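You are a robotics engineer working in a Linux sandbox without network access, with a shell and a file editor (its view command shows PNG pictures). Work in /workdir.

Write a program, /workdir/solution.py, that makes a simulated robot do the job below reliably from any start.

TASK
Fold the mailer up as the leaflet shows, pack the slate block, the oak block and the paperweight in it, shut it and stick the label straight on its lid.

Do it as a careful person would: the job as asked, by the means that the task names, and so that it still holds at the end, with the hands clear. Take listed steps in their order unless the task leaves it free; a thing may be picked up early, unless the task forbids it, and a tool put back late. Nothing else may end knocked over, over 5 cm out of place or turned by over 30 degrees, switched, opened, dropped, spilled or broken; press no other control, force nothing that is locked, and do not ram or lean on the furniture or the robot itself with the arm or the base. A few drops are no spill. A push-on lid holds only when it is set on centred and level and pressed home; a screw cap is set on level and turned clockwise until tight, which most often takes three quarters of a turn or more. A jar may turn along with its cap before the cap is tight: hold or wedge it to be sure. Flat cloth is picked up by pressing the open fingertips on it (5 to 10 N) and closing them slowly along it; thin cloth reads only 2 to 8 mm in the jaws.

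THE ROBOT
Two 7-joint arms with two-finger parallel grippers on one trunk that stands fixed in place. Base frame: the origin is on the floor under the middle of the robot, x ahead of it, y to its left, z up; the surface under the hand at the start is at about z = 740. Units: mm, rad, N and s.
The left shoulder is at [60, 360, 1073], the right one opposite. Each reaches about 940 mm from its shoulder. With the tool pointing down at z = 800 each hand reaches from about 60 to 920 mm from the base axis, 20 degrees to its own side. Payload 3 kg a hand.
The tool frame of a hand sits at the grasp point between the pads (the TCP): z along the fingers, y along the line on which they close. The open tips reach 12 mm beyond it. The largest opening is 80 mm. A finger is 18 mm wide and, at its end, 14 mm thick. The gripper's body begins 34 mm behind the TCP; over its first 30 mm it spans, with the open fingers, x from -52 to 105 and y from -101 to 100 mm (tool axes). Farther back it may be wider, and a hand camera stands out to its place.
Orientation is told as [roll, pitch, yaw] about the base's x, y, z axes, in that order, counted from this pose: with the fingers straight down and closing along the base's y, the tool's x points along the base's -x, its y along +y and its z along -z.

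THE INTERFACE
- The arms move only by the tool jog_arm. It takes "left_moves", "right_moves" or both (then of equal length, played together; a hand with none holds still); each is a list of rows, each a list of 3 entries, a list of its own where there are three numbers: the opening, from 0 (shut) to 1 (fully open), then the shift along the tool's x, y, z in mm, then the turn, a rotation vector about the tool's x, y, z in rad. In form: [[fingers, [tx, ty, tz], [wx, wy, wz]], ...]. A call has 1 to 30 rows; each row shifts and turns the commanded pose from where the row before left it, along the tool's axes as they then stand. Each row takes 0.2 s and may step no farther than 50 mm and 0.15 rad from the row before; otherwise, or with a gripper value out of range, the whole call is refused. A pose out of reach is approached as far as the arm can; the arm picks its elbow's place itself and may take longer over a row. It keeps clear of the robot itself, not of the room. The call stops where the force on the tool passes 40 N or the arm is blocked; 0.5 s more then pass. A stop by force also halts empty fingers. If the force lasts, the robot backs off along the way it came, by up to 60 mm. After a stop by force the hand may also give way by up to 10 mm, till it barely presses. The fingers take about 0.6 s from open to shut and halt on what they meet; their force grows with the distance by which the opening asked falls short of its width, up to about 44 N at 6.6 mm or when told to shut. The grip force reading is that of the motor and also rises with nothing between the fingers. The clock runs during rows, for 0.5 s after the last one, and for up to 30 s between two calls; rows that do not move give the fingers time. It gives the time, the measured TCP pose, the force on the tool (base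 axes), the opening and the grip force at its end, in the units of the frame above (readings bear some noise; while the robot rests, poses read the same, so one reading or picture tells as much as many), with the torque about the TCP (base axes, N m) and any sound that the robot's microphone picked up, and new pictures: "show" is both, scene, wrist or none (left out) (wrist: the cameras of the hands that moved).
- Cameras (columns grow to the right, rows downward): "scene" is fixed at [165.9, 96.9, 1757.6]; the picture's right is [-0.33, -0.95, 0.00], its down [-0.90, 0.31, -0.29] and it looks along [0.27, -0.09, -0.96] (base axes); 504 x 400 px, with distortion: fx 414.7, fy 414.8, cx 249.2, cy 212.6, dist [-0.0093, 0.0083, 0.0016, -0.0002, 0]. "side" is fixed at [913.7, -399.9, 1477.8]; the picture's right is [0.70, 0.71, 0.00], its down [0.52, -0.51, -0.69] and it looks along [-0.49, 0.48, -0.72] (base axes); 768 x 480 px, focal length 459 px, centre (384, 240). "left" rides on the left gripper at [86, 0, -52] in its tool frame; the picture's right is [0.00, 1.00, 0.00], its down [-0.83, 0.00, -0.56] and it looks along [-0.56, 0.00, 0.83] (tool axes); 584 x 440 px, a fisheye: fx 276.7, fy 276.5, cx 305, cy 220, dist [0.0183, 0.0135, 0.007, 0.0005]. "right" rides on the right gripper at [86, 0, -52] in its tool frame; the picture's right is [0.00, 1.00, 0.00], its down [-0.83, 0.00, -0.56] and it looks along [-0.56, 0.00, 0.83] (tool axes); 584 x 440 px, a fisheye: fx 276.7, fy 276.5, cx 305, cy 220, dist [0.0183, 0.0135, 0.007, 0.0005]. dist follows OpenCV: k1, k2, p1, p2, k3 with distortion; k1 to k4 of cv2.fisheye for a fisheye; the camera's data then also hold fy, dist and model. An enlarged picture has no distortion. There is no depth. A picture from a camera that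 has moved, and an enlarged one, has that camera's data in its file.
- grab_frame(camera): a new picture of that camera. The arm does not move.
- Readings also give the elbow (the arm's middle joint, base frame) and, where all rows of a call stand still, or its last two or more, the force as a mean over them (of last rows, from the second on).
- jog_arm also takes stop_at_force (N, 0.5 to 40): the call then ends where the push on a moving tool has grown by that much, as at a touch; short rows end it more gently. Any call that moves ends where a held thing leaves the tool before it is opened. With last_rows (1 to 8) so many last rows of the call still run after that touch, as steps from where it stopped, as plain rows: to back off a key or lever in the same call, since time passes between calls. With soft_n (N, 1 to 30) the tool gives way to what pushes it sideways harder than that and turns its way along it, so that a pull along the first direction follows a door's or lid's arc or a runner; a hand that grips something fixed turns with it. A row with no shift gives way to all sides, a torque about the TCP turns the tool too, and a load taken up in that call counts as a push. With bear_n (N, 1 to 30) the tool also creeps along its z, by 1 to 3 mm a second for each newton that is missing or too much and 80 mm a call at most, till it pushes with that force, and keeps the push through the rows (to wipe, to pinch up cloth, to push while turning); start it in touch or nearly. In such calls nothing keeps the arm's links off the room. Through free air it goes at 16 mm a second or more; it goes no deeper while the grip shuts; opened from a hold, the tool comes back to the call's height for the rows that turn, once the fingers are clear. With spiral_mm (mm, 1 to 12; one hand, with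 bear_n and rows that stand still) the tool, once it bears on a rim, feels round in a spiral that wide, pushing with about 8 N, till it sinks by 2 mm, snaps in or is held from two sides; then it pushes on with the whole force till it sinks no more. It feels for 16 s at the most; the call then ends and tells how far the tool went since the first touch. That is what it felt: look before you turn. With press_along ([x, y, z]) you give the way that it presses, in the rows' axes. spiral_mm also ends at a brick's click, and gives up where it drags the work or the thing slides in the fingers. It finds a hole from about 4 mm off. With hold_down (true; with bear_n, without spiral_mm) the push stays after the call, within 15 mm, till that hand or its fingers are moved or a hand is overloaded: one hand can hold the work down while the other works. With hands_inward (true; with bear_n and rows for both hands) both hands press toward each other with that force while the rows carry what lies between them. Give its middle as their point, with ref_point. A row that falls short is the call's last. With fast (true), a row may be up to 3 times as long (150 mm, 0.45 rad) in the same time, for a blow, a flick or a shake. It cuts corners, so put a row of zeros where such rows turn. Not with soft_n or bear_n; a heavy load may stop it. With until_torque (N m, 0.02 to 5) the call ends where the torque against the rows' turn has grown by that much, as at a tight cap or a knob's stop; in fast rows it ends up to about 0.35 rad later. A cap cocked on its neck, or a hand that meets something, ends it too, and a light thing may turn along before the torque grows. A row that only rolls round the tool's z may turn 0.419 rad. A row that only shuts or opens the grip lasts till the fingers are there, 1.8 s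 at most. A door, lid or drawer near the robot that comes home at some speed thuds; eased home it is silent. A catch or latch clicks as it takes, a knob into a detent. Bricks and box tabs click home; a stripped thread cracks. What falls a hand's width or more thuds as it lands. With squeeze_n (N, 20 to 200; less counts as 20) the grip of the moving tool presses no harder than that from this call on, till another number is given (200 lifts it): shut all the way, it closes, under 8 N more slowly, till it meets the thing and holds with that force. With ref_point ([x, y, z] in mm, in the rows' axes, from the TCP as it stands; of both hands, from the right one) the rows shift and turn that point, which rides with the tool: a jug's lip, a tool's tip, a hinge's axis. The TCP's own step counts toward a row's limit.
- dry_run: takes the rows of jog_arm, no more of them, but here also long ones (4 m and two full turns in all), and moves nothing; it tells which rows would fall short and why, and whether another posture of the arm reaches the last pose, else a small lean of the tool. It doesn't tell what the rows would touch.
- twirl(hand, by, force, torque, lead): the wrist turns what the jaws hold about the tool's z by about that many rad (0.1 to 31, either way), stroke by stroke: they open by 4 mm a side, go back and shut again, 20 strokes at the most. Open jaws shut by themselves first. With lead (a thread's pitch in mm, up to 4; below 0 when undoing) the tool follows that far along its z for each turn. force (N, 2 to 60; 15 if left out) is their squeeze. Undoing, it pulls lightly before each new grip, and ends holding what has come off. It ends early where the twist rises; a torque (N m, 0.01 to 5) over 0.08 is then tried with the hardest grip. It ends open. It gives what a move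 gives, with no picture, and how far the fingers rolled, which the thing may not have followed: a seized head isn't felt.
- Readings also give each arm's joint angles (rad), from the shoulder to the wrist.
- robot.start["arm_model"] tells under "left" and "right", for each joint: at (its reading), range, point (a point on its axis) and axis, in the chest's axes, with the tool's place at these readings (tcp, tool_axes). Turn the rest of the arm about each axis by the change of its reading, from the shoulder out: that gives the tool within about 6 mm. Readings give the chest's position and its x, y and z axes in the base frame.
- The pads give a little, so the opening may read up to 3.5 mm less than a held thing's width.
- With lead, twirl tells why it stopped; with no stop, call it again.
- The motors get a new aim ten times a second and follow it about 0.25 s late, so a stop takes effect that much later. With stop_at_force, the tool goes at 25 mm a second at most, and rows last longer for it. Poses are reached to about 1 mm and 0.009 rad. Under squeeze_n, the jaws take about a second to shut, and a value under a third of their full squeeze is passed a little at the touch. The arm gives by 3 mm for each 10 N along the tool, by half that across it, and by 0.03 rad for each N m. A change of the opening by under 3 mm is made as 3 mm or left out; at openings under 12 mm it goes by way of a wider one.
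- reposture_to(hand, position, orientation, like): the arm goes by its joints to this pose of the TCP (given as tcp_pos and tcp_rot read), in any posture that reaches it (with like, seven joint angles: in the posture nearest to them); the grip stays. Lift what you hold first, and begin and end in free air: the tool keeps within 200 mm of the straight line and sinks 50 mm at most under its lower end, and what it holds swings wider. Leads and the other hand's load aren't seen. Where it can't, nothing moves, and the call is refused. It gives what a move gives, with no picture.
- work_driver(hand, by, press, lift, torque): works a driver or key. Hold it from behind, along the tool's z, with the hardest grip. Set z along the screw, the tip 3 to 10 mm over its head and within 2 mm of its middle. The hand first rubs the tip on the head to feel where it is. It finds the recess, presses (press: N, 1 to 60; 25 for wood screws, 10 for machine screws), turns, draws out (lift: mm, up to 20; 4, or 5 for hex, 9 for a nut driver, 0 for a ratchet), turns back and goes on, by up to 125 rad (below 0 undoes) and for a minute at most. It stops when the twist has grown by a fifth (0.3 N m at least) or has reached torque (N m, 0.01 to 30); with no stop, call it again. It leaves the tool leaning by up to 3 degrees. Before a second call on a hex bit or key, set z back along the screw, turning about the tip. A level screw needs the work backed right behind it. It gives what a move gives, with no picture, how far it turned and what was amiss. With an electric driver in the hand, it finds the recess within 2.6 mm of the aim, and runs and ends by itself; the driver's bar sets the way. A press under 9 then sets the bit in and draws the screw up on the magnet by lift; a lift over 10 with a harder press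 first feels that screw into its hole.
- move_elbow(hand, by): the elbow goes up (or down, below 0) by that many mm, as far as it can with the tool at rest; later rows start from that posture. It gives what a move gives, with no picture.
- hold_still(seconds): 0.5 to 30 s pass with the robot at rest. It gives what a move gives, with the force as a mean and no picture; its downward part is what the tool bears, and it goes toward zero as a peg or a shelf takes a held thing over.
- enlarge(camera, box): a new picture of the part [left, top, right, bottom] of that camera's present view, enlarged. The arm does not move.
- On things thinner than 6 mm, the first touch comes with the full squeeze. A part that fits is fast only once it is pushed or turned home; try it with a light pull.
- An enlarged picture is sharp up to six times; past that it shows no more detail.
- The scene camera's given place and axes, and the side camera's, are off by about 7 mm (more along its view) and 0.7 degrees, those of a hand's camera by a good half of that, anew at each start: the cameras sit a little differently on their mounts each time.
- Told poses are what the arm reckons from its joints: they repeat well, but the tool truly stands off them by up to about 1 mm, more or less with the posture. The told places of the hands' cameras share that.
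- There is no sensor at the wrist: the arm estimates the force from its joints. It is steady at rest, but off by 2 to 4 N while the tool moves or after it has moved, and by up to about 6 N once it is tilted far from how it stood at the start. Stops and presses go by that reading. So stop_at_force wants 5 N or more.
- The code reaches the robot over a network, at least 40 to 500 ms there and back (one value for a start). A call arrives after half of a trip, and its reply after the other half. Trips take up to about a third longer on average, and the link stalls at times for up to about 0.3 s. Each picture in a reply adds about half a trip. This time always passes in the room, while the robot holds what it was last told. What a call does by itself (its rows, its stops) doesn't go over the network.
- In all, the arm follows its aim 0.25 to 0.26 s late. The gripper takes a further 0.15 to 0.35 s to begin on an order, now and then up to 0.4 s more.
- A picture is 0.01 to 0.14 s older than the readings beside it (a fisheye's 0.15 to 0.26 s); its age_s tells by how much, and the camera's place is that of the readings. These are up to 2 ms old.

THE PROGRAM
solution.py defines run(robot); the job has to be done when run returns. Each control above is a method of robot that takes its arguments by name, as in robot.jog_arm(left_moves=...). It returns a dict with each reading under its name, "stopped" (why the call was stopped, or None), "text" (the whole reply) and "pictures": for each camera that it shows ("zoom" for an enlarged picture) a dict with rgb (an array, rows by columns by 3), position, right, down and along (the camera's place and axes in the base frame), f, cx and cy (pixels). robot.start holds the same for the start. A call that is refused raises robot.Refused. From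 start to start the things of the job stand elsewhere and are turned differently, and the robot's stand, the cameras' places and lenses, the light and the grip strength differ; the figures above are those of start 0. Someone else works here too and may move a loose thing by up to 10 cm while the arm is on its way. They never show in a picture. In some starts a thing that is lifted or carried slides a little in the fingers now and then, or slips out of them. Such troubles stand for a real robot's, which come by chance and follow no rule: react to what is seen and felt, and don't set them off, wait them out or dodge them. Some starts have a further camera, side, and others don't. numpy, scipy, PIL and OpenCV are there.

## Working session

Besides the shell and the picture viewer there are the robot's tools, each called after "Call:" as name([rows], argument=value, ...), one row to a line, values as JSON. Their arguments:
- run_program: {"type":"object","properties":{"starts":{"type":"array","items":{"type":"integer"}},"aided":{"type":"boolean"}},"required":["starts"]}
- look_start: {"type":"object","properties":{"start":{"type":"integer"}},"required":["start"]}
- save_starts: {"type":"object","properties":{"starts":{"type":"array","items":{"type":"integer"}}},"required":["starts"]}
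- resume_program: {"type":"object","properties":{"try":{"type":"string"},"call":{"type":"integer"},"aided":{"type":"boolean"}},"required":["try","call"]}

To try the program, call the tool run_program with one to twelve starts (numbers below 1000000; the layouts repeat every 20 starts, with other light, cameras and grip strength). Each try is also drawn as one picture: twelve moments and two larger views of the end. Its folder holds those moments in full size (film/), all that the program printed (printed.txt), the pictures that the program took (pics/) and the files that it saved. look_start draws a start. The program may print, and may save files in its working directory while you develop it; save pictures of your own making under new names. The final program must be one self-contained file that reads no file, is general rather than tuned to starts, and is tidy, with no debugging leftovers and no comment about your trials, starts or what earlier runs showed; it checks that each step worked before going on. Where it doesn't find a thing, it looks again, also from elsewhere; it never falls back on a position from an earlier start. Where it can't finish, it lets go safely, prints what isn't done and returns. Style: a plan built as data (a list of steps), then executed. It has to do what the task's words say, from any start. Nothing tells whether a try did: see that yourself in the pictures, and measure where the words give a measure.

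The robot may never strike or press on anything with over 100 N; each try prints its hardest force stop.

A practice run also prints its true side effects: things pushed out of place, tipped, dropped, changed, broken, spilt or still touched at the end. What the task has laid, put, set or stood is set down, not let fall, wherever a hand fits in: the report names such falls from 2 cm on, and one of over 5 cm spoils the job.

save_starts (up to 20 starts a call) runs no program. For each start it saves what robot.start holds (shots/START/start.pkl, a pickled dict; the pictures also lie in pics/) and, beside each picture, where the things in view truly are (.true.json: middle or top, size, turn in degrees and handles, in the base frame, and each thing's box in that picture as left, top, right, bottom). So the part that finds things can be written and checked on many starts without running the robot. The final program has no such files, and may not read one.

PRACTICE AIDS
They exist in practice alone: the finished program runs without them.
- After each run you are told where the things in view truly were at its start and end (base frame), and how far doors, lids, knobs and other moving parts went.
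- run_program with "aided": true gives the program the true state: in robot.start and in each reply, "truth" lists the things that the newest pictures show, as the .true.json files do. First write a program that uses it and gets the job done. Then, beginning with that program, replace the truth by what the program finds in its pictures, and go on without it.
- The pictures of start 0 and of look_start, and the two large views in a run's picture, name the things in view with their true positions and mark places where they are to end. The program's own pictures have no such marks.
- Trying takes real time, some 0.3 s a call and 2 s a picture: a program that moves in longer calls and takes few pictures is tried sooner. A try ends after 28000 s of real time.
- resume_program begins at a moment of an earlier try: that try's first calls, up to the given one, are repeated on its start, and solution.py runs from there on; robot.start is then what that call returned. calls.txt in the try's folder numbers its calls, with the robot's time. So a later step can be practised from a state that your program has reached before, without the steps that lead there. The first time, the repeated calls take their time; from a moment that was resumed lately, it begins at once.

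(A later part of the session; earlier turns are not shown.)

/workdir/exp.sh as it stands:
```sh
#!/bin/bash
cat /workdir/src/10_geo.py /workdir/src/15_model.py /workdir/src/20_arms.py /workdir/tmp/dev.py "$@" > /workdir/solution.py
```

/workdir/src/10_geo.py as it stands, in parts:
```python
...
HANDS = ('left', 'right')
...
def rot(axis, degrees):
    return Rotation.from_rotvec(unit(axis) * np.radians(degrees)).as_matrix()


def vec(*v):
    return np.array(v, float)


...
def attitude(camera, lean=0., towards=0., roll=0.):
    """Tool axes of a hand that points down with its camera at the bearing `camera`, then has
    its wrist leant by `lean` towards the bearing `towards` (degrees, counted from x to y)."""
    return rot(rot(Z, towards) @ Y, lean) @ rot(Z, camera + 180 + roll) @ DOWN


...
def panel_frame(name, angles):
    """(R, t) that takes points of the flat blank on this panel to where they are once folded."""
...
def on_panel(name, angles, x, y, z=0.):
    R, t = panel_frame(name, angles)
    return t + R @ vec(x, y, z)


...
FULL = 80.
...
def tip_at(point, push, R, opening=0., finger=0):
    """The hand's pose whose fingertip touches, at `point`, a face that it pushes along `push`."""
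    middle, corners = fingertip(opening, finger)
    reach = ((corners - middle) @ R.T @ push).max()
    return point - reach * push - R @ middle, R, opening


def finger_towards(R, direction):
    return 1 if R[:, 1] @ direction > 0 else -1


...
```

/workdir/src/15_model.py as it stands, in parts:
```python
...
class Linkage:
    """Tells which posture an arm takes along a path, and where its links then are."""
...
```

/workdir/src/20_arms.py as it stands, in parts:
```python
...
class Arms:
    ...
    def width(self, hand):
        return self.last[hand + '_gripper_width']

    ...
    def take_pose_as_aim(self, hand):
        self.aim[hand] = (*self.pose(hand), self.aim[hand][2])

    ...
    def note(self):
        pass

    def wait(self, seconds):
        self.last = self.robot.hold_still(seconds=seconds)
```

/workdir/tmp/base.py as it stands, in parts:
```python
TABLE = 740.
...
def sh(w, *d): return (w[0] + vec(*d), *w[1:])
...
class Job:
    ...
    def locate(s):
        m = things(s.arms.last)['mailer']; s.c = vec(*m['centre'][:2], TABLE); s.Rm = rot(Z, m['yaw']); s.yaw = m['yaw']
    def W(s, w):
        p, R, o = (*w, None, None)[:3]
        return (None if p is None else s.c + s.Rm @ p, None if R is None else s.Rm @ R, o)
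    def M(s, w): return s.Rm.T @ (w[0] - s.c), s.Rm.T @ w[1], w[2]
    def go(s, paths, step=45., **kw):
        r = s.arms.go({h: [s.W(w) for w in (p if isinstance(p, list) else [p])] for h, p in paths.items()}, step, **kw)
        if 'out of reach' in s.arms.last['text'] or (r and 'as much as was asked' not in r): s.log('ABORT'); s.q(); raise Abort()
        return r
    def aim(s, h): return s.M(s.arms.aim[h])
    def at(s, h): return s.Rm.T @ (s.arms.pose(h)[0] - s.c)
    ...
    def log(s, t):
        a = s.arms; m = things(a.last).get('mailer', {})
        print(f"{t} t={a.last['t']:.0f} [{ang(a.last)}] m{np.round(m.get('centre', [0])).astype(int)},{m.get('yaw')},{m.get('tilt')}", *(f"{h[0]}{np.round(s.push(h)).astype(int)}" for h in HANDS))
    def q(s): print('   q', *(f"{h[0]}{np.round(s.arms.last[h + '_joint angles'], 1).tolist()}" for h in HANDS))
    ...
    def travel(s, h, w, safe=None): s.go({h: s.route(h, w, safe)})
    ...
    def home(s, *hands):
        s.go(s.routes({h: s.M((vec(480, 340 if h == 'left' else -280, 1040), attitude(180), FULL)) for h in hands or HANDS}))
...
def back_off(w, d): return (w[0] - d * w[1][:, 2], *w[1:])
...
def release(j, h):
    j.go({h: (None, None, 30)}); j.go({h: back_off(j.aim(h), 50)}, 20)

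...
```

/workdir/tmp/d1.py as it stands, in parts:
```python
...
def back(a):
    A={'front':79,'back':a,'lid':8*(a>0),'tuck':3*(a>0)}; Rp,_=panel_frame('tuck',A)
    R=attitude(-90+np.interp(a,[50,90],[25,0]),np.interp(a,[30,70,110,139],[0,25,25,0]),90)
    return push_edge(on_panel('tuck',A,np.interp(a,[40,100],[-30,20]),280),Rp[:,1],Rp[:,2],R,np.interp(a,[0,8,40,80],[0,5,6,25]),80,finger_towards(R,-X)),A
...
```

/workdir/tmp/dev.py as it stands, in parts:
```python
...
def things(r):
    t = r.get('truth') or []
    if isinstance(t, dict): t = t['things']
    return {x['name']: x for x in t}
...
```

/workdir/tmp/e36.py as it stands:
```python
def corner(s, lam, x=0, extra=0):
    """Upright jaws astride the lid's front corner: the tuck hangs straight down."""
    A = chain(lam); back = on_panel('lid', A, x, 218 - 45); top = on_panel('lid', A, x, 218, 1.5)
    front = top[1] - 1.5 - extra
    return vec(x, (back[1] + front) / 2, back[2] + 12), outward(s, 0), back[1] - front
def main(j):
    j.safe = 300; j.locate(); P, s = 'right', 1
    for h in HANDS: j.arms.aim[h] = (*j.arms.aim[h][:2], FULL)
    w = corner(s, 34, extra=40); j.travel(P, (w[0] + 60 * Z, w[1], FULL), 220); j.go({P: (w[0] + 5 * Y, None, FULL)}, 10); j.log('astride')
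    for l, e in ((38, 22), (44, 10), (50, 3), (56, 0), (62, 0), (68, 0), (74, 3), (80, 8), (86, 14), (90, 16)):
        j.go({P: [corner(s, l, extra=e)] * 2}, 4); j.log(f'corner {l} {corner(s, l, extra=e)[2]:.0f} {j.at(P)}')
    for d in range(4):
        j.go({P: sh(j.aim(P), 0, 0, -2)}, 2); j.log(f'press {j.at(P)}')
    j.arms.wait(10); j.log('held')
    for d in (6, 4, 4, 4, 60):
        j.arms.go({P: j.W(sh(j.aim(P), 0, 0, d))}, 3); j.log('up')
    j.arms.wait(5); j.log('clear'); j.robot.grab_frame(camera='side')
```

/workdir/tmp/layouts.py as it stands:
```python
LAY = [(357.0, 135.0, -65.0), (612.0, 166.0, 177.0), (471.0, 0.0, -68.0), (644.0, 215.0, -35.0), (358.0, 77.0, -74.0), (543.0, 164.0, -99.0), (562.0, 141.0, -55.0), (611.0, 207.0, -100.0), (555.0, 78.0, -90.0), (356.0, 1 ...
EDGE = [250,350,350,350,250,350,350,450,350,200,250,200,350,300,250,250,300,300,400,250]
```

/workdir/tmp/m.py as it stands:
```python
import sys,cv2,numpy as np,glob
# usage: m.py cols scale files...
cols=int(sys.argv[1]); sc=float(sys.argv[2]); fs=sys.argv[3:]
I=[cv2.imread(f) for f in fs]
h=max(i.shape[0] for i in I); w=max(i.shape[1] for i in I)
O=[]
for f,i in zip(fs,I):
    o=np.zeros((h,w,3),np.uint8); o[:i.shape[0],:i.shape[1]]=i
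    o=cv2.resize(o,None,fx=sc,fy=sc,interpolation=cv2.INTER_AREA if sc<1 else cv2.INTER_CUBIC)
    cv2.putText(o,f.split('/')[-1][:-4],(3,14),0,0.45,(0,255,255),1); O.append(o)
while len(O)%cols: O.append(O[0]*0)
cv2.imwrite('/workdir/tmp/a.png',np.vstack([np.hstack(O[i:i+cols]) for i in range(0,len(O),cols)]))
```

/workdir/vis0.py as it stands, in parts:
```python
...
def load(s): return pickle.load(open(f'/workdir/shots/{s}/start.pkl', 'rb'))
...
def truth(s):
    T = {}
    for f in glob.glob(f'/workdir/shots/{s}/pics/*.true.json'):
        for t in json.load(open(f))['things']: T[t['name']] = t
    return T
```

```bash
cd /workdir
python3 - <<'EOF'
import numpy as np
from vis0 import *
exec(open('tmp/layouts.py').read())
for s in range(20):
    T=truth(s); o=f'{s:2d} m{LAY[s]} e{EDGE[s]} '
    for n in ('slate block','oak block','paperweight'):
        if n in T:
            t=T[n]; c=t['centre']; o+=f"{n[0]}({c[0]:.0f},{c[1]:.0f},{t['yaw']:.0f} d{np.hypot(c[0]-60,c[1]+360):.0f}) "
        else: o+=n[0]+'? '
    for n in ('label','label feeder'):
        if n in T: t=T[n]; c=t['centre']; o+=f"{n[-1]}({c[0]:.0f},{c[1]:.0f},{t['yaw']:.0f}) "
    print(o, 'side' in load(s)['pictures'], {tuple(T[n]['size']) for n in ('slate block','oak block','paperweight','label') if n in T}-{(70,34,16),(56,44,16),(52,40,18),(60,85,0)})
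EOF
```

```text
 0 m(357.0, 135.0, -65.0) e250 s(608,-68,-150 d621) o(707,-151,-143 d680) p(514,-224,-55 d474) l(548,406,-72) r(586,419,-72)  True set()
 1 m(612.0, 166.0, 177.0) e350 s(634,-288,50 d578) o(725,-261,-24 d672) p(569,-191,28 d536) l(641,435,-90) r(681,435,-90)  True set()
 2 m(471.0, 0.0, -68.0) e350 s(669,-121,-83 d654) o(579,-265,3 d528) p(421,-274,-80 d371) l(689,335,-80) r(729,342,-80)  True set()
 3 m(644.0, 215.0, -35.0) e350 s(705,-178,-93 d670) o(508,22,2 d589) p(458,-54,125 d502) l(565,516,-92) r(605,515,-92)  True set()
 4 m(358.0, 77.0, -74.0) e250 s(545,-211,-137 d507) o(641,-278,62 d587) p(608,-115,-73 d600) l(566,387,-122) r(600,366,-122)  True set()
 5 m(543.0, 164.0, -99.0) e350 s(696,-118,-97 d680) o(619,-36,-175 d646) p(474,-141,60 d468) l(720,420,-122)  True set()
 6 m(562.0, 141.0, -55.0) e350 s(675,-180,-86 d641) o(784,-316,-102 d725) p(612,-241,-172 d565) l(742,436,-100) r(782,429,-100)  True set()
 7 m(611.0, 207.0, -100.0) e450 s(701,-182,-124 d665) o(681,-299,-125 d624) p(767,-47,-128 d773) l(755,388,-102)  True set()
 8 m(555.0, 78.0, -90.0) e350 s(777,-94,-9 d765) o(777,-162,4 d744) p(607,-241,-11 d560) l(692,383,-107)  True set()
 9 m(356.0, 194.0, -97.0) e200 s(605,-1,-135 d653) o(422,-135,94 d426) p(514,-164,42 d495) l(448,459,-52) r(480,484,-52)  True set()
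10 m(387.0, 94.0, -128.0) e250 s(683,-136,97 d662) o(537,-265,153 d486) p(552,-171,69 d527) l(622,342,-64) r(658,359,-64)  True set()
11 m(350.0, 243.0, -115.0) e200 s(422,-46,-8 d479) o(520,-85,-6 d536) p(509,26,-40 d592) l(536,454,-116) r(573,437,-116)  True set()
12 m(484.0, 141.0, -129.0) e350 s(701,-135,49 d679) o(595,-157,-124 d572) p(792,-147,-95 d762) l(695,438,-115) r(731,421,-115)  True set()
13 m(459.0, 174.0, 150.0) e300 s(719,-74,42 d718) o(639,-233,38 d593) p(542,-130,-57 d534) l(643,427,-67)  True set()
14 m(364.0, 50.0, -78.0) e250 s(692,-154,94 d665) o(603,-119,-155 d594) p(684,31,82 d736) l(430,490,-124) r(463,468,-124)  True set()
15 m(375.0, 118.0, -120.0) e250 s(679,-91,163 d675) o(614,-231,-137 d569) p(527,-216,97 d489) l(612,353,-58) r(646,375,-58)  True set()
16 m(525.0, 28.0, -2.0) e300 s(704,-99,-112 d695) o(647,-202,-29 d608) p(492,-184,-17 d466) l(697,447,-111) r(735,433,-111)  True set()
17 m(535.0, 118.0, -71.0) e300 s(431,-170,-37 d417) o(605,-190,-127 d571) p(765,-137,159 d739) l(543,395,-82) r(584,400,-82)  True set()
18 m(523.0, 149.0, -88.0) e400 s(814,-150,-90 d783) o(659,-68,-178 d666) p(729,-253,-1 d678) l(647,379,-83) r(687,384,-83)  True set()
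19 m(381.0, 53.0, -71.0) e250 s(643,-136,156 d625) o(552,-152,-166 d534) p(321,-218,-45 d297) l(545,410,-78) r(584,418,-78)  True set()
```

```bash
cd /workdir && cat > tmp/pack.py <<'EOF'
BLOCKS = {'oak block': (56, 44, 16), 'paperweight': (52, 40, 18), 'slate block': (70, 34, 16)}
def pick(j, h, name):
    t = things(j.arms.last).get(name) or j.seen[name]; size = BLOCKS[name]
    b = (t['yaw'] - 70) % 180 + 70
    w = j.M((vec(*t['centre'][:2], TABLE + size[2] + 4), attitude(b), size[1] + 24))
    j.travel(h, sh(w, 0, 0, 25), 130); j.go({h: w}, 10); j.go({h: (None, None, 0)}, squeeze_n=200)
    j.go({h: sh(j.aim(h), 0, 0, 100)}, 20); j.log(f'picked {j.arms.width(h)}')
def put(j, h, name, xs):
    size = BLOCKS[name]; R = attitude(-90); y = -6
    j.locate(); j.travel(h, (vec(xs[0], y, 60), R, 0), 120)
    j.go({h: (vec(xs[0], y, 44), R, 0)}, 8)
    j.go({h: (vec(xs[0], y, 30), R, 0)}, 2.5, stop_at_force=5); z = j.at(h)[2]; j.log(f'touch {z:.1f}')
    j.go({h: [(vec(x, y, z + 2), R, 0) for x in xs]}, 4); j.log('moved')
    j.go({h: (None, None, size[1] + 5)}); j.go({h: sh(j.aim(h), 0, 0, 75)}, 15); j.log('put')
    for n, t in things(j.arms.last).items():
        if n in BLOCKS: print('   ', n, j.Rm.T @ (vec(*t['centre']) - j.c), t['yaw'], t['tilt'])
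def pack(j, h='right'):
    for name, xs in (('oak block', [-26]), ('paperweight', [24, -11, -8]), ('slate block', [34])):
        pick(j, h, name); put(j, h, name, xs)
EOF
cat > tmp/e37.py <<'EOF'
def main(j):
    j.arms.aim['left'] = (*j.arms.aim['left'][:2], 0); j.safe = 300
    j.seen = {'slate block': dict(centre=[777, -94, 748], yaw=-9), 'oak block': dict(centre=[777, -162, 748], yaw=4), 'paperweight': dict(centre=[607, -241, 749], yaw=-11)}
    release(j, 'left'); j.home(); j.locate(); j.q()
    pack(j); j.go({'right': sh(j.aim('right'), 0, 0, 40)}); j.q()
    j.home()
EOF
./exp.sh tmp/base.py tmp/ears.py tmp/flap.py tmp/lid.py tmp/pack.py tmp/e37.py
```

```text
(no output)
```

Call:
resume_program(try="050_start8", call=171, aided=true)

```text
start 8: the program ran to its end; ended at 369 s after 3 calls; force stops 0; side effects: none; picture: runs/056_start8/film.png
truly, at the start (base frame, mm): mailer middle [555.0, 78.0, 741.0], turned -90.0 degrees; slate block middle [777.0, -94.0, 748.0], turned -9.0 degrees; mailer inside top [559.0, 78.0, 743.0], turned -90.0 degrees; oak block middle [777.0, -162.0, 748.0], turned 4.0 degrees; paperweight middle [607.0, -241.0, 749.0], turned -11.0 degrees; label middle [692.0, 383.0, 815.0], turned -107.0 degrees; mailer left front ear middle [473.0, 191.0, 741.0], turned to -0.0 degrees (shut 90.0, open 0.0); mailer left outer wall middle [556.0, 205.0, 741.0], turned to -0.0 degrees (shut 90.0, open 0.0); mailer left wall top middle [556.0, 242.0, 741.0], turned to -0.0 degrees (shut 90.0, open 0.0); mailer left inner wall middle [557.0, 278.0, 741.0], turned to -0.0 degrees (shut 90.0, open 0.0); mailer front wall middle [471.0, 78.0, 741.0], turned to 0.0 degrees (shut 90.0, open 0.0); mailer left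 back ear middle [640.0, 190.0, 741.0], turned to 0.0 degrees (shut 90.0, open 0.0); mailer back wall middle [640.0, 77.0, 741.0], turned to -0.0 degrees (shut 90.0, open 0.0); mailer right inner wall middle [554.0, -122.0, 741.0], turned to -0.0 degrees (shut 90.0, open 0.0); mailer right wall top middle [554.0, -86.0, 741.0], turned to -0.0 degrees (shut 90.0, open 0.0); mailer right outer wall middle [554.0, -49.0, 741.0], turned to -0.0 degrees (shut 90.0, open 0.0)
truly, at the end (base frame, mm): mailer middle [480.0, 19.0, 741.0], turned -90.0 degrees; slate block middle [777.0, -94.0, 748.0], turned -9.0 degrees; mailer inside top [484.0, 19.0, 743.0], turned -90.0 degrees; oak block middle [777.0, -162.0, 748.0], turned 4.0 degrees; paperweight middle [607.0, -241.0, 749.0], turned -11.0 degrees; label middle [692.0, 383.0, 815.0], turned -107.0 degrees; mailer left lid wing middle [532.0, 126.0, 858.0], turned to 0.0 degrees (shut 90.0, open 0.0); mailer right lid wing middle [532.0, -87.0, 858.0], turned to -0.0 degrees (shut 90.0, open 0.0); mailer tuck flap middle [532.0, 19.0, 938.0], turned to 0.1 degrees (shut 90.0, open 0.0); mailer right wall top middle [480.0, -71.0, 809.0], turned to 85.0 degrees (shut 90.0, open 0.0); mailer left wall top middle [480.0, 109.0, 808.0], turned to 91.1 degrees (shut 90.0, open 0.0); mailer lid middle [532.0, 19.0, 858.0], turned to 0.8 degrees (shut 90.0, open 0.0); mailer right outer wall middle [480.0, -74.0, 775.0], turned to 89.6 degrees (shut 90.0, open 0.0); mailer right inner wall middle [480.0, -67.0, 776.0], turned to 94.4 degrees (shut 90.0, open 0.0); mailer left outer wall middle [480.0, 113.0, 775.0], turned to 89.6 degrees (shut 90.0, open 0.0); mailer left inner wall middle [480.0, 106.0, 776.0], turned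 to 88.3 degrees (shut 90.0, open 0.0)
truly, parts that move: mailer left front ear turns from 90 (shut) to 0 (open) degrees: -0 at the start, -0 to 89.5 on the way, 89.5 at the end; mailer left outer wall turns from 90 (shut) to 0 (open) degrees: -0 at the start, -0 to 89.6 on the way, 89.6 at the end; mailer left wall top turns from 90 (shut) to 0 (open) degrees: -0 at the start, -0 to 91.8 on the way, 91.1 at the end; mailer left inner wall turns from 90 (shut) to 0 (open) degrees: -0 at the start, -0 to 88.6 on the way, 88.3 at the end; mailer front wall turns from 90 (shut) to 0 (open) degrees: 0 at the start, 0 to 89.1 on the way, 89.1 at the end; mailer left back ear turns from 90 (shut) to 0 (open) degrees: 0 at the start, 0 to 89.5 on the way, 89.4 at the end; mailer back wall turns from 90 (shut) to 0 (open) degrees: -0 at the start, -0 to -0 on the way, -0 at the end; mailer right inner wall turns from 90 (shut) to 0 (open) degrees: -0 at the start, -0 to 94.4 on the way, 94.4 at the end
NOTE 368.9 the left forearm leant on something, up to 34 N
STOP 368.9 stopped in row 12 (left hand): the arm was blocked (forearm on something outside); the commanded pose is now the measured one
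ABORT t=369 [lO=90 lT=91 rFe=89 rI=94 rO=90 rT=85] m[480  19 741],-90.0,0 l[1 1 4] r[-1 -2  0]
   q l[1.0, -0.4, -0.6, 2.5, -0.2, 1.0, 0.5] r[-1.8, 0.6, 2.3, 2.6, -0.5, 0.8, -0.1]
```

```bash
cd /workdir && cat >> tmp/base.py <<'EOF'
REST = {'left': [0.0, -0.2, 0.05, 2.48, 0.0, 0.86, 0.05], 'right': [0.1, -0.2, 0.05, 2.45, 0.0, 0.86, 0.15]}
def rest(j, *hands):
    a = j.arms
    for h in hands or HANDS:
        p, R, o = j.aim(h)
        if p[2] < 250: j.go({h: (vec(*p[:2], 250), R, o)})
        k = Linkage(j.robot.start if 'arm_model' in j.robot.start else MODEL, h) if False else None
        t = a.last['t']
        a.last = j.robot.reposture_to(hand=h, position=[480, 320 if h == 'left' else -280, 1010], orientation=[0, 0, 0], like=REST[h])
        a.note(); a.take_pose_as_aim(h); print('rest', h, a.last['t'] - t, a.last[h + '_joint angles'], a.last[h + '_tcp_pos'])
EOF
sed -i 's/j.home(); j.locate(); j.q()/rest(j); j.locate(); j.q()/; s/^    j.home()$/    rest(j, "right")/' tmp/e37.py
./exp.sh tmp/base.py tmp/ears.py tmp/flap.py tmp/lid.py tmp/pack.py tmp/e37.py
```

```text
(no output)
```

Call:
resume_program(try="050_start8", call=171, aided=true)

```text
start 8: the program ran to its end; ended at 386 s after 11 calls; force stops 1, the hardest at 43 N; side effects: gift oak is still touched; gift mailer flap is still touched; picture: runs/057_start8/film.png
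truly, at the start (base frame, mm): mailer middle [555.0, 78.0, 741.0], turned -90.0 degrees; slate block middle [777.0, -94.0, 748.0], turned -9.0 degrees; mailer inside top [559.0, 78.0, 743.0], turned -90.0 degrees; oak block middle [777.0, -162.0, 748.0], turned 4.0 degrees; paperweight middle [607.0, -241.0, 749.0], turned -11.0 degrees; label middle [692.0, 383.0, 815.0], turned -107.0 degrees; mailer left front ear middle [473.0, 191.0, 741.0], turned to -0.0 degrees (shut 90.0, open 0.0); mailer left outer wall middle [556.0, 205.0, 741.0], turned to -0.0 degrees (shut 90.0, open 0.0); mailer left wall top middle [556.0, 242.0, 741.0], turned to -0.0 degrees (shut 90.0, open 0.0); mailer left inner wall middle [557.0, 278.0, 741.0], turned to -0.0 degrees (shut 90.0, open 0.0); mailer front wall middle [471.0, 78.0, 741.0], turned to 0.0 degrees (shut 90.0, open 0.0); mailer left back ear middle [640.0, 190.0, 741.0], turned to 0.0 degrees (shut 90.0, open 0.0); mailer back wall middle [640.0, 77.0, 741.0], turned to -0.0 degrees (shut 90.0, open 0.0); mailer right inner wall middle [554.0, -122.0, 741.0], turned to -0.0 degrees (shut 90.0, open 0.0); mailer right wall top middle [554.0, -86.0, 741.0], turned to -0.0 degrees (shut 90.0, open 0.0); mailer right outer wall middle [554.0, -49.0, 741.0], turned to -0.0 degrees (shut 90.0, open 0.0)
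truly, at the end (base frame, mm): mailer middle [403.0, 133.0, 741.0], turned -99.0 degrees; slate block middle [777.0, -94.0, 748.0], turned -9.0 degrees; mailer inside top [407.0, 133.0, 743.0], turned -99.0 degrees; oak block middle [475.0, 49.0, 845.0], turned 2.0 degrees; paperweight middle [607.0, -241.0, 749.0], turned -11.0 degrees; label middle [692.0, 383.0, 815.0], turned -107.0 degrees; mailer right lid wing middle [435.0, 21.0, 858.0], turned to 0.2 degrees (shut 90.0, open 0.0); mailer lid middle [451.0, 126.0, 858.0], turned to 1.1 degrees (shut 90.0, open 0.0); mailer right wall top middle [390.0, 44.0, 809.0], turned to 84.3 degrees (shut 90.0, open 0.0); mailer tuck flap middle [448.0, 127.0, 938.0], turned to -0.3 degrees (shut 90.0, open 0.0); mailer back wall middle [454.0, 126.0, 775.0], turned to 91.1 degrees (shut 90.0, open 0.0); mailer right inner wall middle [391.0, 48.0, 777.0], turned to 95.1 degrees (shut 90.0, open 0.0); mailer right outer wall middle [389.0, 41.0, 775.0], turned to 89.6 degrees (shut 90.0, open 0.0); mailer right front ear middle [361.0, 49.0, 774.0], turned to 89.5 degrees (shut 90.0, open 0.0); mailer front wall middle [352.0, 141.0, 775.0], turned to 89.4 degrees (shut 90.0, open 0.0); mailer left lid wing middle [467.0, 232.0, 858.0], turned to 0.0 degrees (shut 90.0, open 0.0)
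truly, parts that move: mailer left front ear turns from 90 (shut) to 0 (open) degrees: -0 at the start, -0 to 89.5 on the way, 89.5 at the end; mailer left outer wall turns from 90 (shut) to 0 (open) degrees: -0 at the start, -0 to 89.6 on the way, 89.6 at the end; mailer left wall top turns from 90 (shut) to 0 (open) degrees: -0 at the start, -0 to 91.8 on the way, 91 at the end; mailer left inner wall turns from 90 (shut) to 0 (open) degrees: -0 at the start, -0 to 88.6 on the way, 88.3 at the end; mailer front wall turns from 90 (shut) to 0 (open) degrees: 0 at the start, 0 to 89.4 on the way, 89.4 at the end; mailer left back ear turns from 90 (shut) to 0 (open) degrees: 0 at the start, 0 to 89.5 on the way, 89.4 at the end; mailer back wall turns from 90 (shut) to 0 (open) degrees: -0 at the start, -0 to 91.1 on the way, 91.1 at the end; mailer right inner wall turns from 90 (shut) to 0 (open) degrees: -0 at the start, -0 to 95.1 on the way, 95.1 at the end
rest left 2.6999999999999886 [0.03, -0.3, 0.063, 2.566, 0.028, 0.874, 0.072] [480.0, 320.3, 1010.1]
rest right 4.0 [0.115, -0.281, 0.073, 2.546, 0.023, 0.874, 0.169] [480.1, -280.5, 1010.2]
   q l[0.0, -0.3, 0.1, 2.6, 0.0, 0.9, 0.1] r[0.1, -0.3, 0.1, 2.5, 0.0, 0.9, 0.2]
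picked 43.1 t=383 [B=89 lO=90 lT=91 rT=85] m[478  18 741],-89.0,0 l[1 2 1] r[-1 -2  2]
STOP 385.9 stopped in row 12 (right hand): the force on the tool passed its limit at 43 N (the readings are from after the stop); the commanded pose is now the measured one
ABORT t=386 [B=91 F=89 rFe=90 rI=95 rO=90 rT=84] m[403 133 741],-99.0,0 l[1 1 2] r[-1 -2  1]
   q l[0.0, -0.3, 0.1, 2.6, 0.0, 0.9, 0.1] r[0.6, 0.4, 0.2, 2.1, -0.1, 0.6, 0.8]
```

```bash
cd /workdir && python3 - <<'EOF'
s=open('tmp/pack.py').read()
s=s.replace("    j.travel(h, sh(w, 0, 0, 25), 130);","    if j.aim(h)[0][2] < 200: j.go({h: [(vec(280, -10, 120), None, None), (vec(280, w[0][1], 120), None, None)]})\n    j.travel(h, sh(w, 0, 0, 25), 120 if j.aim(h)[0][2] < 200 else 290);")
s=s.replace("    j.locate(); j.travel(h,","    j.locate(); j.go({h: [(vec(280, j.aim(h)[0][1], 120), R, None), (vec(280, -10, 120), R, None)]}); j.travel(h,")
open('tmp/pack.py','w').write(s)
EOF
./exp.sh tmp/base.py tmp/ears.py tmp/flap.py tmp/lid.py tmp/pack.py tmp/e37.py
```

```text
(no output)
```

Call:
resume_program(try="050_start8", call=171, aided=true)

```text
start 8: the program ran to its end; ended at 448 s after 44 calls; force stops 0; side effects: none; picture: runs/058_start8/film.png
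truly, at the start (base frame, mm): mailer middle [555.0, 78.0, 741.0], turned -90.0 degrees; slate block middle [777.0, -94.0, 748.0], turned -9.0 degrees; mailer inside top [559.0, 78.0, 743.0], turned -90.0 degrees; oak block middle [777.0, -162.0, 748.0], turned 4.0 degrees; paperweight middle [607.0, -241.0, 749.0], turned -11.0 degrees; label middle [692.0, 383.0, 815.0], turned -107.0 degrees; mailer left front ear middle [473.0, 191.0, 741.0], turned to -0.0 degrees (shut 90.0, open 0.0); mailer left outer wall middle [556.0, 205.0, 741.0], turned to -0.0 degrees (shut 90.0, open 0.0); mailer left wall top middle [556.0, 242.0, 741.0], turned to -0.0 degrees (shut 90.0, open 0.0); mailer left inner wall middle [557.0, 278.0, 741.0], turned to -0.0 degrees (shut 90.0, open 0.0); mailer front wall middle [471.0, 78.0, 741.0], turned to 0.0 degrees (shut 90.0, open 0.0); mailer left back ear middle [640.0, 190.0, 741.0], turned to 0.0 degrees (shut 90.0, open 0.0); mailer back wall middle [640.0, 77.0, 741.0], turned to -0.0 degrees (shut 90.0, open 0.0); mailer right inner wall middle [554.0, -122.0, 741.0], turned to -0.0 degrees (shut 90.0, open 0.0); mailer right wall top middle [554.0, -86.0, 741.0], turned to -0.0 degrees (shut 90.0, open 0.0); mailer right outer wall middle [554.0, -49.0, 741.0], turned to -0.0 degrees (shut 90.0, open 0.0)
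truly, at the end (base frame, mm): mailer middle [478.0, 18.0, 741.0], turned -90.0 degrees; slate block middle [471.0, -16.0, 751.0], turned 0.0 degrees; mailer inside top [482.0, 19.0, 743.0], turned -90.0 degrees; oak block middle [472.0, 71.0, 751.0], turned 0.0 degrees; paperweight middle [472.0, 27.0, 752.0], turned 0.0 degrees; label middle [692.0, 383.0, 815.0], turned -107.0 degrees; mailer right lid wing middle [532.0, -88.0, 858.0], turned to -0.0 degrees (shut 90.0, open 0.0); mailer left lid wing middle [530.0, 125.0, 858.0], turned to 0.0 degrees (shut 90.0, open 0.0); polishing cloth middle [485.0, -504.0, 861.0], its own corners [[386.0, -397.0, 861.0], [375.0, -591.0, 861.0], [572.0, -604.0, 862.0], [583.0, -410.0, 862.0]], 100% lying open; mailer right wall top middle [479.0, -72.0, 809.0], turned to 85.3 degrees (shut 90.0, open 0.0); mailer left wall top middle [478.0, 109.0, 808.0], turned to 91.0 degrees (shut 90.0, open 0.0); silver polish tin lid middle [655.0, -500.0, 879.0], turned -90.0 degrees; mailer right outer wall middle [479.0, -75.0, 775.0], turned to 89.6 degrees (shut 90.0, open 0.0); mailer tuck flap middle [532.0, 19.0, 938.0], turned to 0.1 degrees (shut 90.0, open 0.0); silver polish tin middle [655.0, -500.0, 870.0], turned -90.0 degrees; mailer left outer wall middle [478.0, 112.0, 775.0], turned to 89.6 degrees (shut 90.0, open 0.0)
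truly, parts that move: mailer left front ear turns from 90 (shut) to 0 (open) degrees: -0 at the start, -0 to 89.5 on the way, 89.5 at the end; mailer left outer wall turns from 90 (shut) to 0 (open) degrees: -0 at the start, -0 to 89.6 on the way, 89.6 at the end; mailer left wall top turns from 90 (shut) to 0 (open) degrees: -0 at the start, -0 to 91.8 on the way, 91 at the end; mailer left inner wall turns from 90 (shut) to 0 (open) degrees: -0 at the start, -0 to 88.6 on the way, 88.4 at the end; mailer front wall turns from 90 (shut) to 0 (open) degrees: 0 at the start, 0 to 89.3 on the way, 89.3 at the end; mailer left back ear turns from 90 (shut) to 0 (open) degrees: 0 at the start, 0 to 89.5 on the way, 89.5 at the end; mailer back wall turns from 90 (shut) to 0 (open) degrees: -0 at the start, -0 to 89.4 on the way, 89.4 at the end; mailer right inner wall turns from 90 (shut) to 0 (open) degrees: -0 at the start, -0 to 94.5 on the way, 94.1 at the end
rest left 2.6999999999999886 [0.03, -0.3, 0.063, 2.566, 0.028, 0.874, 0.072] [480.0, 320.3, 1010.1]
rest right 4.0 [0.115, -0.281, 0.073, 2.546, 0.023, 0.874, 0.169] [480.1, -280.5, 1010.2]
   q l[0.0, -0.3, 0.1, 2.6, 0.0, 0.9, 0.1] r[0.1, -0.3, 0.1, 2.5, 0.0, 0.9, 0.2]
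picked 43.1 t=384 [B=89 lO=90 lT=91 rT=85] m[478  18 741],-89.0,0 l[2 1 2] r[ 0 -2  1]
touch 34.4 t=394 [B=89 F=89 lBe=89 lFe=90 lI=88 lO=90 lT=91 rFe=89 rI=94] m[478  19 742],-90.0,0 l[1 2 3] r[-1 -2  0]
moved t=395 [B=89 F=89 lBe=90 lFe=90 lI=88 lO=90 lT=91 rFe=89 rI=94] m[478  19 741],-90.0,0 l[1 2 3] r[ 1 -1  1]
put t=398 [B=89 F=89 lBe=90 lFe=90 lI=88 lO=90 lT=91] m[478  19 741],-90.0,0 l[2 1 3] r[-2 -1  1]
    slate block [117.2 297.    8. ] -9.0 0
    oak block [-25.1  -5.6  11. ] 1.0 0
    paperweight [261.2 124.5   9. ] -11.0 0
picked 39.4 t=407 [rFe=89 rI=94 rO=90 rT=85] m[478  19 741],-90.0,0 l[3 0 1] r[-2 -2  1]
touch 35.5 t=414 [B=89 F=89 lFe=90 lI=88 lO=90 rFe=89 rI=94 rO=90 rT=85] m[478  18 741],-90.0,0 l[2 1 0] r[-2 -3 -2]
moved t=417 [B=89 F=89 lBe=90 lFe=90 lI=88 lO=90 lT=91 rFe=89 rI=94] m[478  18 741],-90.0,0 l[3 1 0] r[-1 -2  1]
put t=420 [B=89 F=89 lFe=90 lI=88 lO=90 lT=91 rT=85] m[478  18 741],-90.0,0 l[2 1 1] r[ 0 -1  2]
    slate block [113. 299.   8.] -9.0 0
    oak block [-52.  -6.  11.] 0.0 0
    paperweight [-8. -6. 12.] 0.0 0
picked 33.4 t=431 [B=89 lT=91 rI=94 rO=90 rT=85] m[478  18 741],-90.0,0 l[2 3 2] r[-1 -1  1]
touch 35.8 t=440 [B=89 F=89 lFe=90 lI=88 rFe=89 rI=94 rO=90 rT=85] m[478  18 741],-90.0,0 l[2 3 2] r[0 0 1]
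moved t=440 [B=89 F=89 lFe=90 lI=88 rFe=89 rI=94 rO=90 rT=85] m[478  18 741],-90.0,0 l[2 3 2] r[ 0 -1  2]
put t=444 [B=89 F=89 lT=91 rFe=89 rI=94 rO=90 rT=85] m[478  18 741],-90.0,0 l[2 3 2] r[-2 -2  0]
    slate block [34. -7. 11.] 0.0 0
    oak block [-53.  -6.  11.] 0.0 0
    paperweight [-9. -6. 12.] 0.0 0
   q l[0.0, -0.3, 0.1, 2.6, 0.0, 0.9, 0.1] r[0.4, 0.2, 0.2, 2.3, -0.1, 0.6, 0.8]
rest right 1.7000000000000455 [0.127, -0.283, 0.061, 2.55, 0.019, 0.871, 0.171] [480.2, -280.4, 1010.2]
```

```bash
cd /workdir
cat > tmp/lid2.py <<'EOF'
def chain(lam=0, k=0, **more): return {'back': 90, 'lid': lam, 'tuck': k, **more}
def outward(s, lean, forward=0): return rot(X, forward) @ attitude(90 - 90 * s, lean, 90 - 90 * s)
def tuck_pinch(s, lam, k, opening=0, lag=0):
    return on_panel('tuck', chain(lam, k), s * 52, 258, 1.5), outward(s, 18, lam + k + lag), opening
def wing_push(s, w, lam=0, r=45):
    R = rot(X, .7 * lam) @ attitude(-90, 32, 90 - 90 * s); A = {**chain(lam), ('wing', s): w}
    return tip_at(on_panel(('wing', s), A, s * (82 + r), 177), panel_frame(('wing', s), A)[0][:, 2], R, FULL, finger_towards(R, -s * X))
def crease_wing(j, B, s, lam=10, top=92):
    j.travel(B, sh(wing_push(s, -15, lam), s * 30, 0, 60), 260); j.go({B: wing_push(s, -15, lam)}, 20)
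    j.go({B: [wing_push(s, w, lam) for w in (0, 20, 40)]}, 8); j.log('wing 40')
    j.go({B: [wing_push(s, w, lam) for w in (60, 80, top)]}, 8); j.log('wing held')
def tuck_roll(s, lam, k, r, back=0, opening=None):
    """The front finger's pad edge on the tuck; the other finger on the lid, unless an opening is given."""
    A = chain(lam, k); front = on_panel('tuck', A, 0, 218 + r); R = outward(s, 0, -back)
    if opening is None:
        a, b = on_panel('lid', A, 0, 118.3), on_panel('lid', A, 0, 218)
        opening = (a + (b - a) * (front[2] - a[2]) / (b[2] - a[2]))[1] - front[1]
    return front - R @ vec(0, finger_towards(R, -Y) * opening / 2, 12), R, opening
def corner(s, lam, extra=0):
    """Upright jaws astride the lid's front corner: the tuck hangs straight down."""
    A = chain(lam); back = on_panel('lid', A, 0, 218 - 48); top = on_panel('lid', A, 0, 218, 1.5)
    front = top[1] - 1.5 - extra
    return vec(0, (back[1] + front) / 2, back[2] + 12), outward(s, 0), back[1] - front
def crease_lid(j, P, s):
    w = tuck_pinch(s, 0, 0, 40); j.travel(P, back_off(w, 40)); j.go({P: w}, 15); j.go({P: (None, None, 0)}, squeeze_n=200); j.log('tuck pinched')
    for l, k in ((2, 12), (3, 25), (3, 45), (3, 65), (3, 80)):
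        j.go({P: tuck_pinch(s, l, k, lag=3)}, 12, turn=.1); j.log(f'tuck {k}')
    j.arms.wait(6); j.q()
    for l, k in ((8, 45), (20, 28), (35, 20), (50, 20), (62, 20)):
        j.go({P: tuck_pinch(s, l, k)}, 12, turn=.1); j.log(f'lid {l}')
    j.arms.wait(8); j.q()
    j.go({P: [tuck_pinch(s, l, 22) for l in (50, 35, 22, 14)]}, 12, turn=.1); j.log('back')
def wings(j, P, B, s):
    lam, k = 14, 22
    crease_wing(j, B, s, lam)
    j.go({B: [wing_push(s, 60, lam), wing_push(s, 35, lam), sh(wing_push(s, 35, lam), s * 30, 0, 80)]}, 12); j.log('wing free')
    w = tuck_pinch(s, lam, k, 30); j.travel(B, back_off(w, 60), 260); j.go({B: w}, 12); j.go({B: (None, None, 0)}, squeeze_n=200); j.log('both'); j.q()
    j.go({P: (None, None, 30)}); j.go({P: back_off(j.aim(P), 60)}, 15); j.log('handed')
    P, B, s = B, P, -s
    crease_wing(j, B, s, lam)
    j.go({B: [wing_push(s, 60, lam), wing_push(s, 35, 20)]}, 12)
    j.go({P: tuck_pinch(-s, 26, 40)}, 8); j.go({P: (None, None, 40)}); j.go({P: back_off(j.aim(P), 60)}, 12); j.log('let go'); j.q()
    j.travel(P, sh(wing_push(-s, 30, 26), -s * 20, 0, 50), 260); j.locate()
    both = lambda w, l: {'right': wing_push(1, w, l), 'left': wing_push(-1, w, l)}
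    for w, l in ((30, 26), (55, 24), (75, 20), (95, 20), (95, 30), (95, 40), (70, 40)):
        j.go(both(w, l), 6, turn=.06); j.log(f'both {w} {l}')
    j.go({h: sh(j.aim(h), 25 * k, 0, 0) for h, k in (('left', -1), ('right', 1))}, 8)
    j.go({h: sh(j.aim(h), 60 * k, 0, 130) for h, k in (('left', -1), ('right', 1))}, 20); j.log('wings in'); j.q(); j.locate()
def shut(j, P, s):
    w = tuck_roll(s, 36, 35, 48, 15, 78); j.travel(P, sh(w, 0, 0, 40), 260); j.go({P: w}, 10); j.log('astride')
    for a in ((40, 55, 48, 10, 78), (43, 70, 48, 5, 78), (46, 85, 46, 0, 74), (48, 100, 42, 0, 68), (49, 113, 38), (55, 113, 34), (62, 112, 28)):
        j.go({P: [tuck_roll(s, *a)] * 2}, 5); j.log(f'roll {a} {tuck_roll(s, *a)[2]:.0f}')
    for l, e in ((66, 8), (72, 12), (80, 14), (86, 16), (90, 16)):
        j.go({P: [corner(s, l, e)] * 2}, 4); j.log(f'corner {l} {corner(s, l, e)[2]:.0f} {j.at(P)}')
    for d in range(3):
        j.go({P: sh(j.aim(P), 0, 0, -2)}, 2); j.log(f'press {j.at(P)}')
    j.arms.wait(10); j.log('held')
    for d in (8, 60):
        j.arms.go({P: j.W(sh(j.aim(P), 0, 0, d))}, 3); j.log('up')
    j.arms.wait(5); j.log('clear')
EOF
cat > tmp/e38.py <<'EOF'
def main(j):
    j.safe = 300
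    crease_lid(j, 'right', 1); wings(j, 'right', 'left', -1); rest(j); shut(j, 'right', 1); rest(j, 'right')
EOF
./exp.sh tmp/base.py tmp/lid2.py tmp/e38.py
```

```text
(no output)
```

Call:
resume_program(try="058_start8", call=215, aided=true)

```text
start 8: the program ran to its end; ended at 464 s after 7 calls; force stops 0; side effects: gift mailer flap is still touched; picture: runs/059_start8/film.png
truly, at the start (base frame, mm): mailer middle [555.0, 78.0, 741.0], turned -90.0 degrees; slate block middle [777.0, -94.0, 748.0], turned -9.0 degrees; mailer inside top [559.0, 78.0, 743.0], turned -90.0 degrees; oak block middle [777.0, -162.0, 748.0], turned 4.0 degrees; paperweight middle [607.0, -241.0, 749.0], turned -11.0 degrees; label middle [692.0, 383.0, 815.0], turned -107.0 degrees; mailer left front ear middle [473.0, 191.0, 741.0], turned to -0.0 degrees (shut 90.0, open 0.0); mailer left outer wall middle [556.0, 205.0, 741.0], turned to -0.0 degrees (shut 90.0, open 0.0); mailer left wall top middle [556.0, 242.0, 741.0], turned to -0.0 degrees (shut 90.0, open 0.0); mailer left inner wall middle [557.0, 278.0, 741.0], turned to -0.0 degrees (shut 90.0, open 0.0); mailer front wall middle [471.0, 78.0, 741.0], turned to 0.0 degrees (shut 90.0, open 0.0); mailer left back ear middle [640.0, 190.0, 741.0], turned to 0.0 degrees (shut 90.0, open 0.0); mailer back wall middle [640.0, 77.0, 741.0], turned to -0.0 degrees (shut 90.0, open 0.0); mailer right inner wall middle [554.0, -122.0, 741.0], turned to -0.0 degrees (shut 90.0, open 0.0); mailer right wall top middle [554.0, -86.0, 741.0], turned to -0.0 degrees (shut 90.0, open 0.0); mailer right outer wall middle [554.0, -49.0, 741.0], turned to -0.0 degrees (shut 90.0, open 0.0)
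truly, at the end (base frame, mm): mailer middle [539.0, 20.0, 750.0], turned -90.0 degrees; slate block middle [523.0, -15.0, 757.0], turned 0.0 degrees; mailer inside top [543.0, 20.0, 752.0], turned -90.0 degrees; oak block middle [517.0, 73.0, 756.0], turned 1.0 degrees; paperweight middle [517.0, 29.0, 757.0], turned 1.0 degrees; label middle [692.0, 383.0, 815.0], turned -107.0 degrees; mailer tuck flap middle [503.0, 20.0, 928.0], turned to 15.3 degrees (shut 90.0, open 0.0); mailer right lid wing middle [553.0, -87.0, 866.0], turned to -0.4 degrees (shut 90.0, open 0.0); mailer lid middle [552.0, 20.0, 866.0], turned to 23.3 degrees (shut 90.0, open 0.0); mailer right wall top middle [528.0, -70.0, 816.0], turned to 84.2 degrees (shut 90.0, open 0.0); mailer right inner wall middle [534.0, -67.0, 784.0], turned to 95.1 degrees (shut 90.0, open 0.0); mailer right outer wall middle [534.0, -74.0, 783.0], turned to 89.6 degrees (shut 90.0, open 0.0); mailer right front ear middle [505.0, -70.0, 777.0], turned to 89.5 degrees (shut 90.0, open 0.0); mailer front wall middle [482.0, 20.0, 774.0], turned to 89.5 degrees (shut 90.0, open 0.0); mailer back wall middle [584.0, 20.0, 791.0], turned to 90.2 degrees (shut 90.0, open 0.0); mailer left lid wing middle [552.0, 126.0, 866.0], turned to 0.0 degrees (shut 90.0, open 0.0)
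truly, parts that move: mailer left front ear turns from 90 (shut) to 0 (open) degrees: -0 at the start, -0 to 89.5 on the way, 89.5 at the end; mailer left outer wall turns from 90 (shut) to 0 (open) degrees: -0 at the start, -0 to 89.6 on the way, 89.6 at the end; mailer left wall top turns from 90 (shut) to 0 (open) degrees: -0 at the start, -0 to 91.8 on the way, 90.9 at the end; mailer left inner wall turns from 90 (shut) to 0 (open) degrees: -0 at the start, -0 to 88.6 on the way, 88.4 at the end; mailer front wall turns from 90 (shut) to 0 (open) degrees: 0 at the start, 0 to 89.5 on the way, 89.5 at the end; mailer left back ear turns from 90 (shut) to 0 (open) degrees: 0 at the start, 0 to 89.5 on the way, 89.5 at the end; mailer back wall turns from 90 (shut) to 0 (open) degrees: -0 at the start, -0 to 91 on the way, 90.2 at the end; mailer right inner wall turns from 90 (shut) to 0 (open) degrees: -0 at the start, -0 to 95.1 on the way, 95.1 at the end
tuck pinched t=455 [B=90 lT=91 rFe=89 rI=94 rO=90 rT=85] m[478  19 741],-90.0,0 l[3 2 2] r[-2 -3  1]
tuck 12 t=456 [B=90 F=89 K=10 L=6 rFe=89 rI=94 rO=90 rT=85] m[486  19 742],-90.0,0 l[3 2 2] r[-3 -2  0]
tuck 25 t=458 [B=91 F=89 K=16 L=11 rFe=90 rI=94 rO=90 rT=85] m[502  19 743],-90.0,2 l[2 1 2] r[-3 -1 -2]
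tuck 45 t=463 [B=90 F=90 K=17 L=22 rFe=89 rI=95 rO=90 rT=84] m[535  20 749],-90.0,9 l[4 3 1] r[-3  0 -1]
NOTE 463.6 right hand out of reach, approached as far as the arm can: row 1 (row 1: joint 6 at its end (1 is at the shoulder); short by 3.0 mm and 0.122 rad)
ABORT t=464 [B=90 F=90 K=15 L=23 rFe=90 rI=95 rO=90 rT=84] m[539  20 750],-90.0,9 l[0 3 2] r[-4 -1 -2]
   q l[0.0, -0.3, 0.1, 2.6, 0.0, 0.9, 0.1] r[1.6, 0.4, -0.9, 2.7, 0.2, -0.6, -1.0]
```

```bash
cd /workdir
python3 - <<'EOF'
from vis0 import *
s=load(8); m=s['arm_model']
for h in m:
    print(h); 
    for k,v in m[h].items(): print('  ',k,np.round(v,3).tolist() if not isinstance(v,str) else v)
print([k for k in s.keys()])
for i in (0,1,2,3,13): 
    t=load(i); print(i,t['chest position'],t['left_tcp_pos'],t['right_tcp_pos'],t['arm_model']['left']['point'][1],t['arm_model']['right']['point'][1], np.round(t['pictures']['scene']['position']), np.round(t['pictures']['scene']['along'],2))
EOF
python3 tmp/m.py 5 0.62 $(for s in $(seq 0 19); do echo shots/$s/pics/000_scene.png; done)
```

```text
left
   at [0.251, -0.194, 0.1, 2.497, 0.026, 0.838, 0.332]
   range [[-2.862, 2.862], [-1.728, 1.728], [-2.862, 2.862], [0.105, 3.037], [-2.862, 2.862], [-0.576, 3.124], [-3.648, 2.077]]
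   point [[60.0, 360.0, 0.0], [60.0, 360.0, 0.0], [1.0, 375.1, 310.1], [77.0, 347.1, 325.9], [398.3, 234.0, 130.3], [398.3, 234.0, 130.3], [481.4, 205.3, 23.3]]
   axis [[0.0, 0.0, -1.0], [0.249, 0.969, 0.0], [0.187, -0.048, -0.981], [0.342, 0.939, 0.019], [-0.703, 0.242, 0.669], [0.326, 0.945, 0.0], [0.0, 0.0, 1.0]]Traceback (most recent call last):
  File "<stdin>", line 5, in <module>
    return _wrapfunc(a, 'round', decimals=decimals, out=out)
    return _wrapit(obj, method, *args, **kwds)
    result = getattr(arr, method)(*args, **kwds)
numpy._core._exceptions._UFuncOutputCastingError: Cannot cast ufunc 'multiply' output from dtype('float64') to dtype('bool') with casting rule 'same_kind'
```

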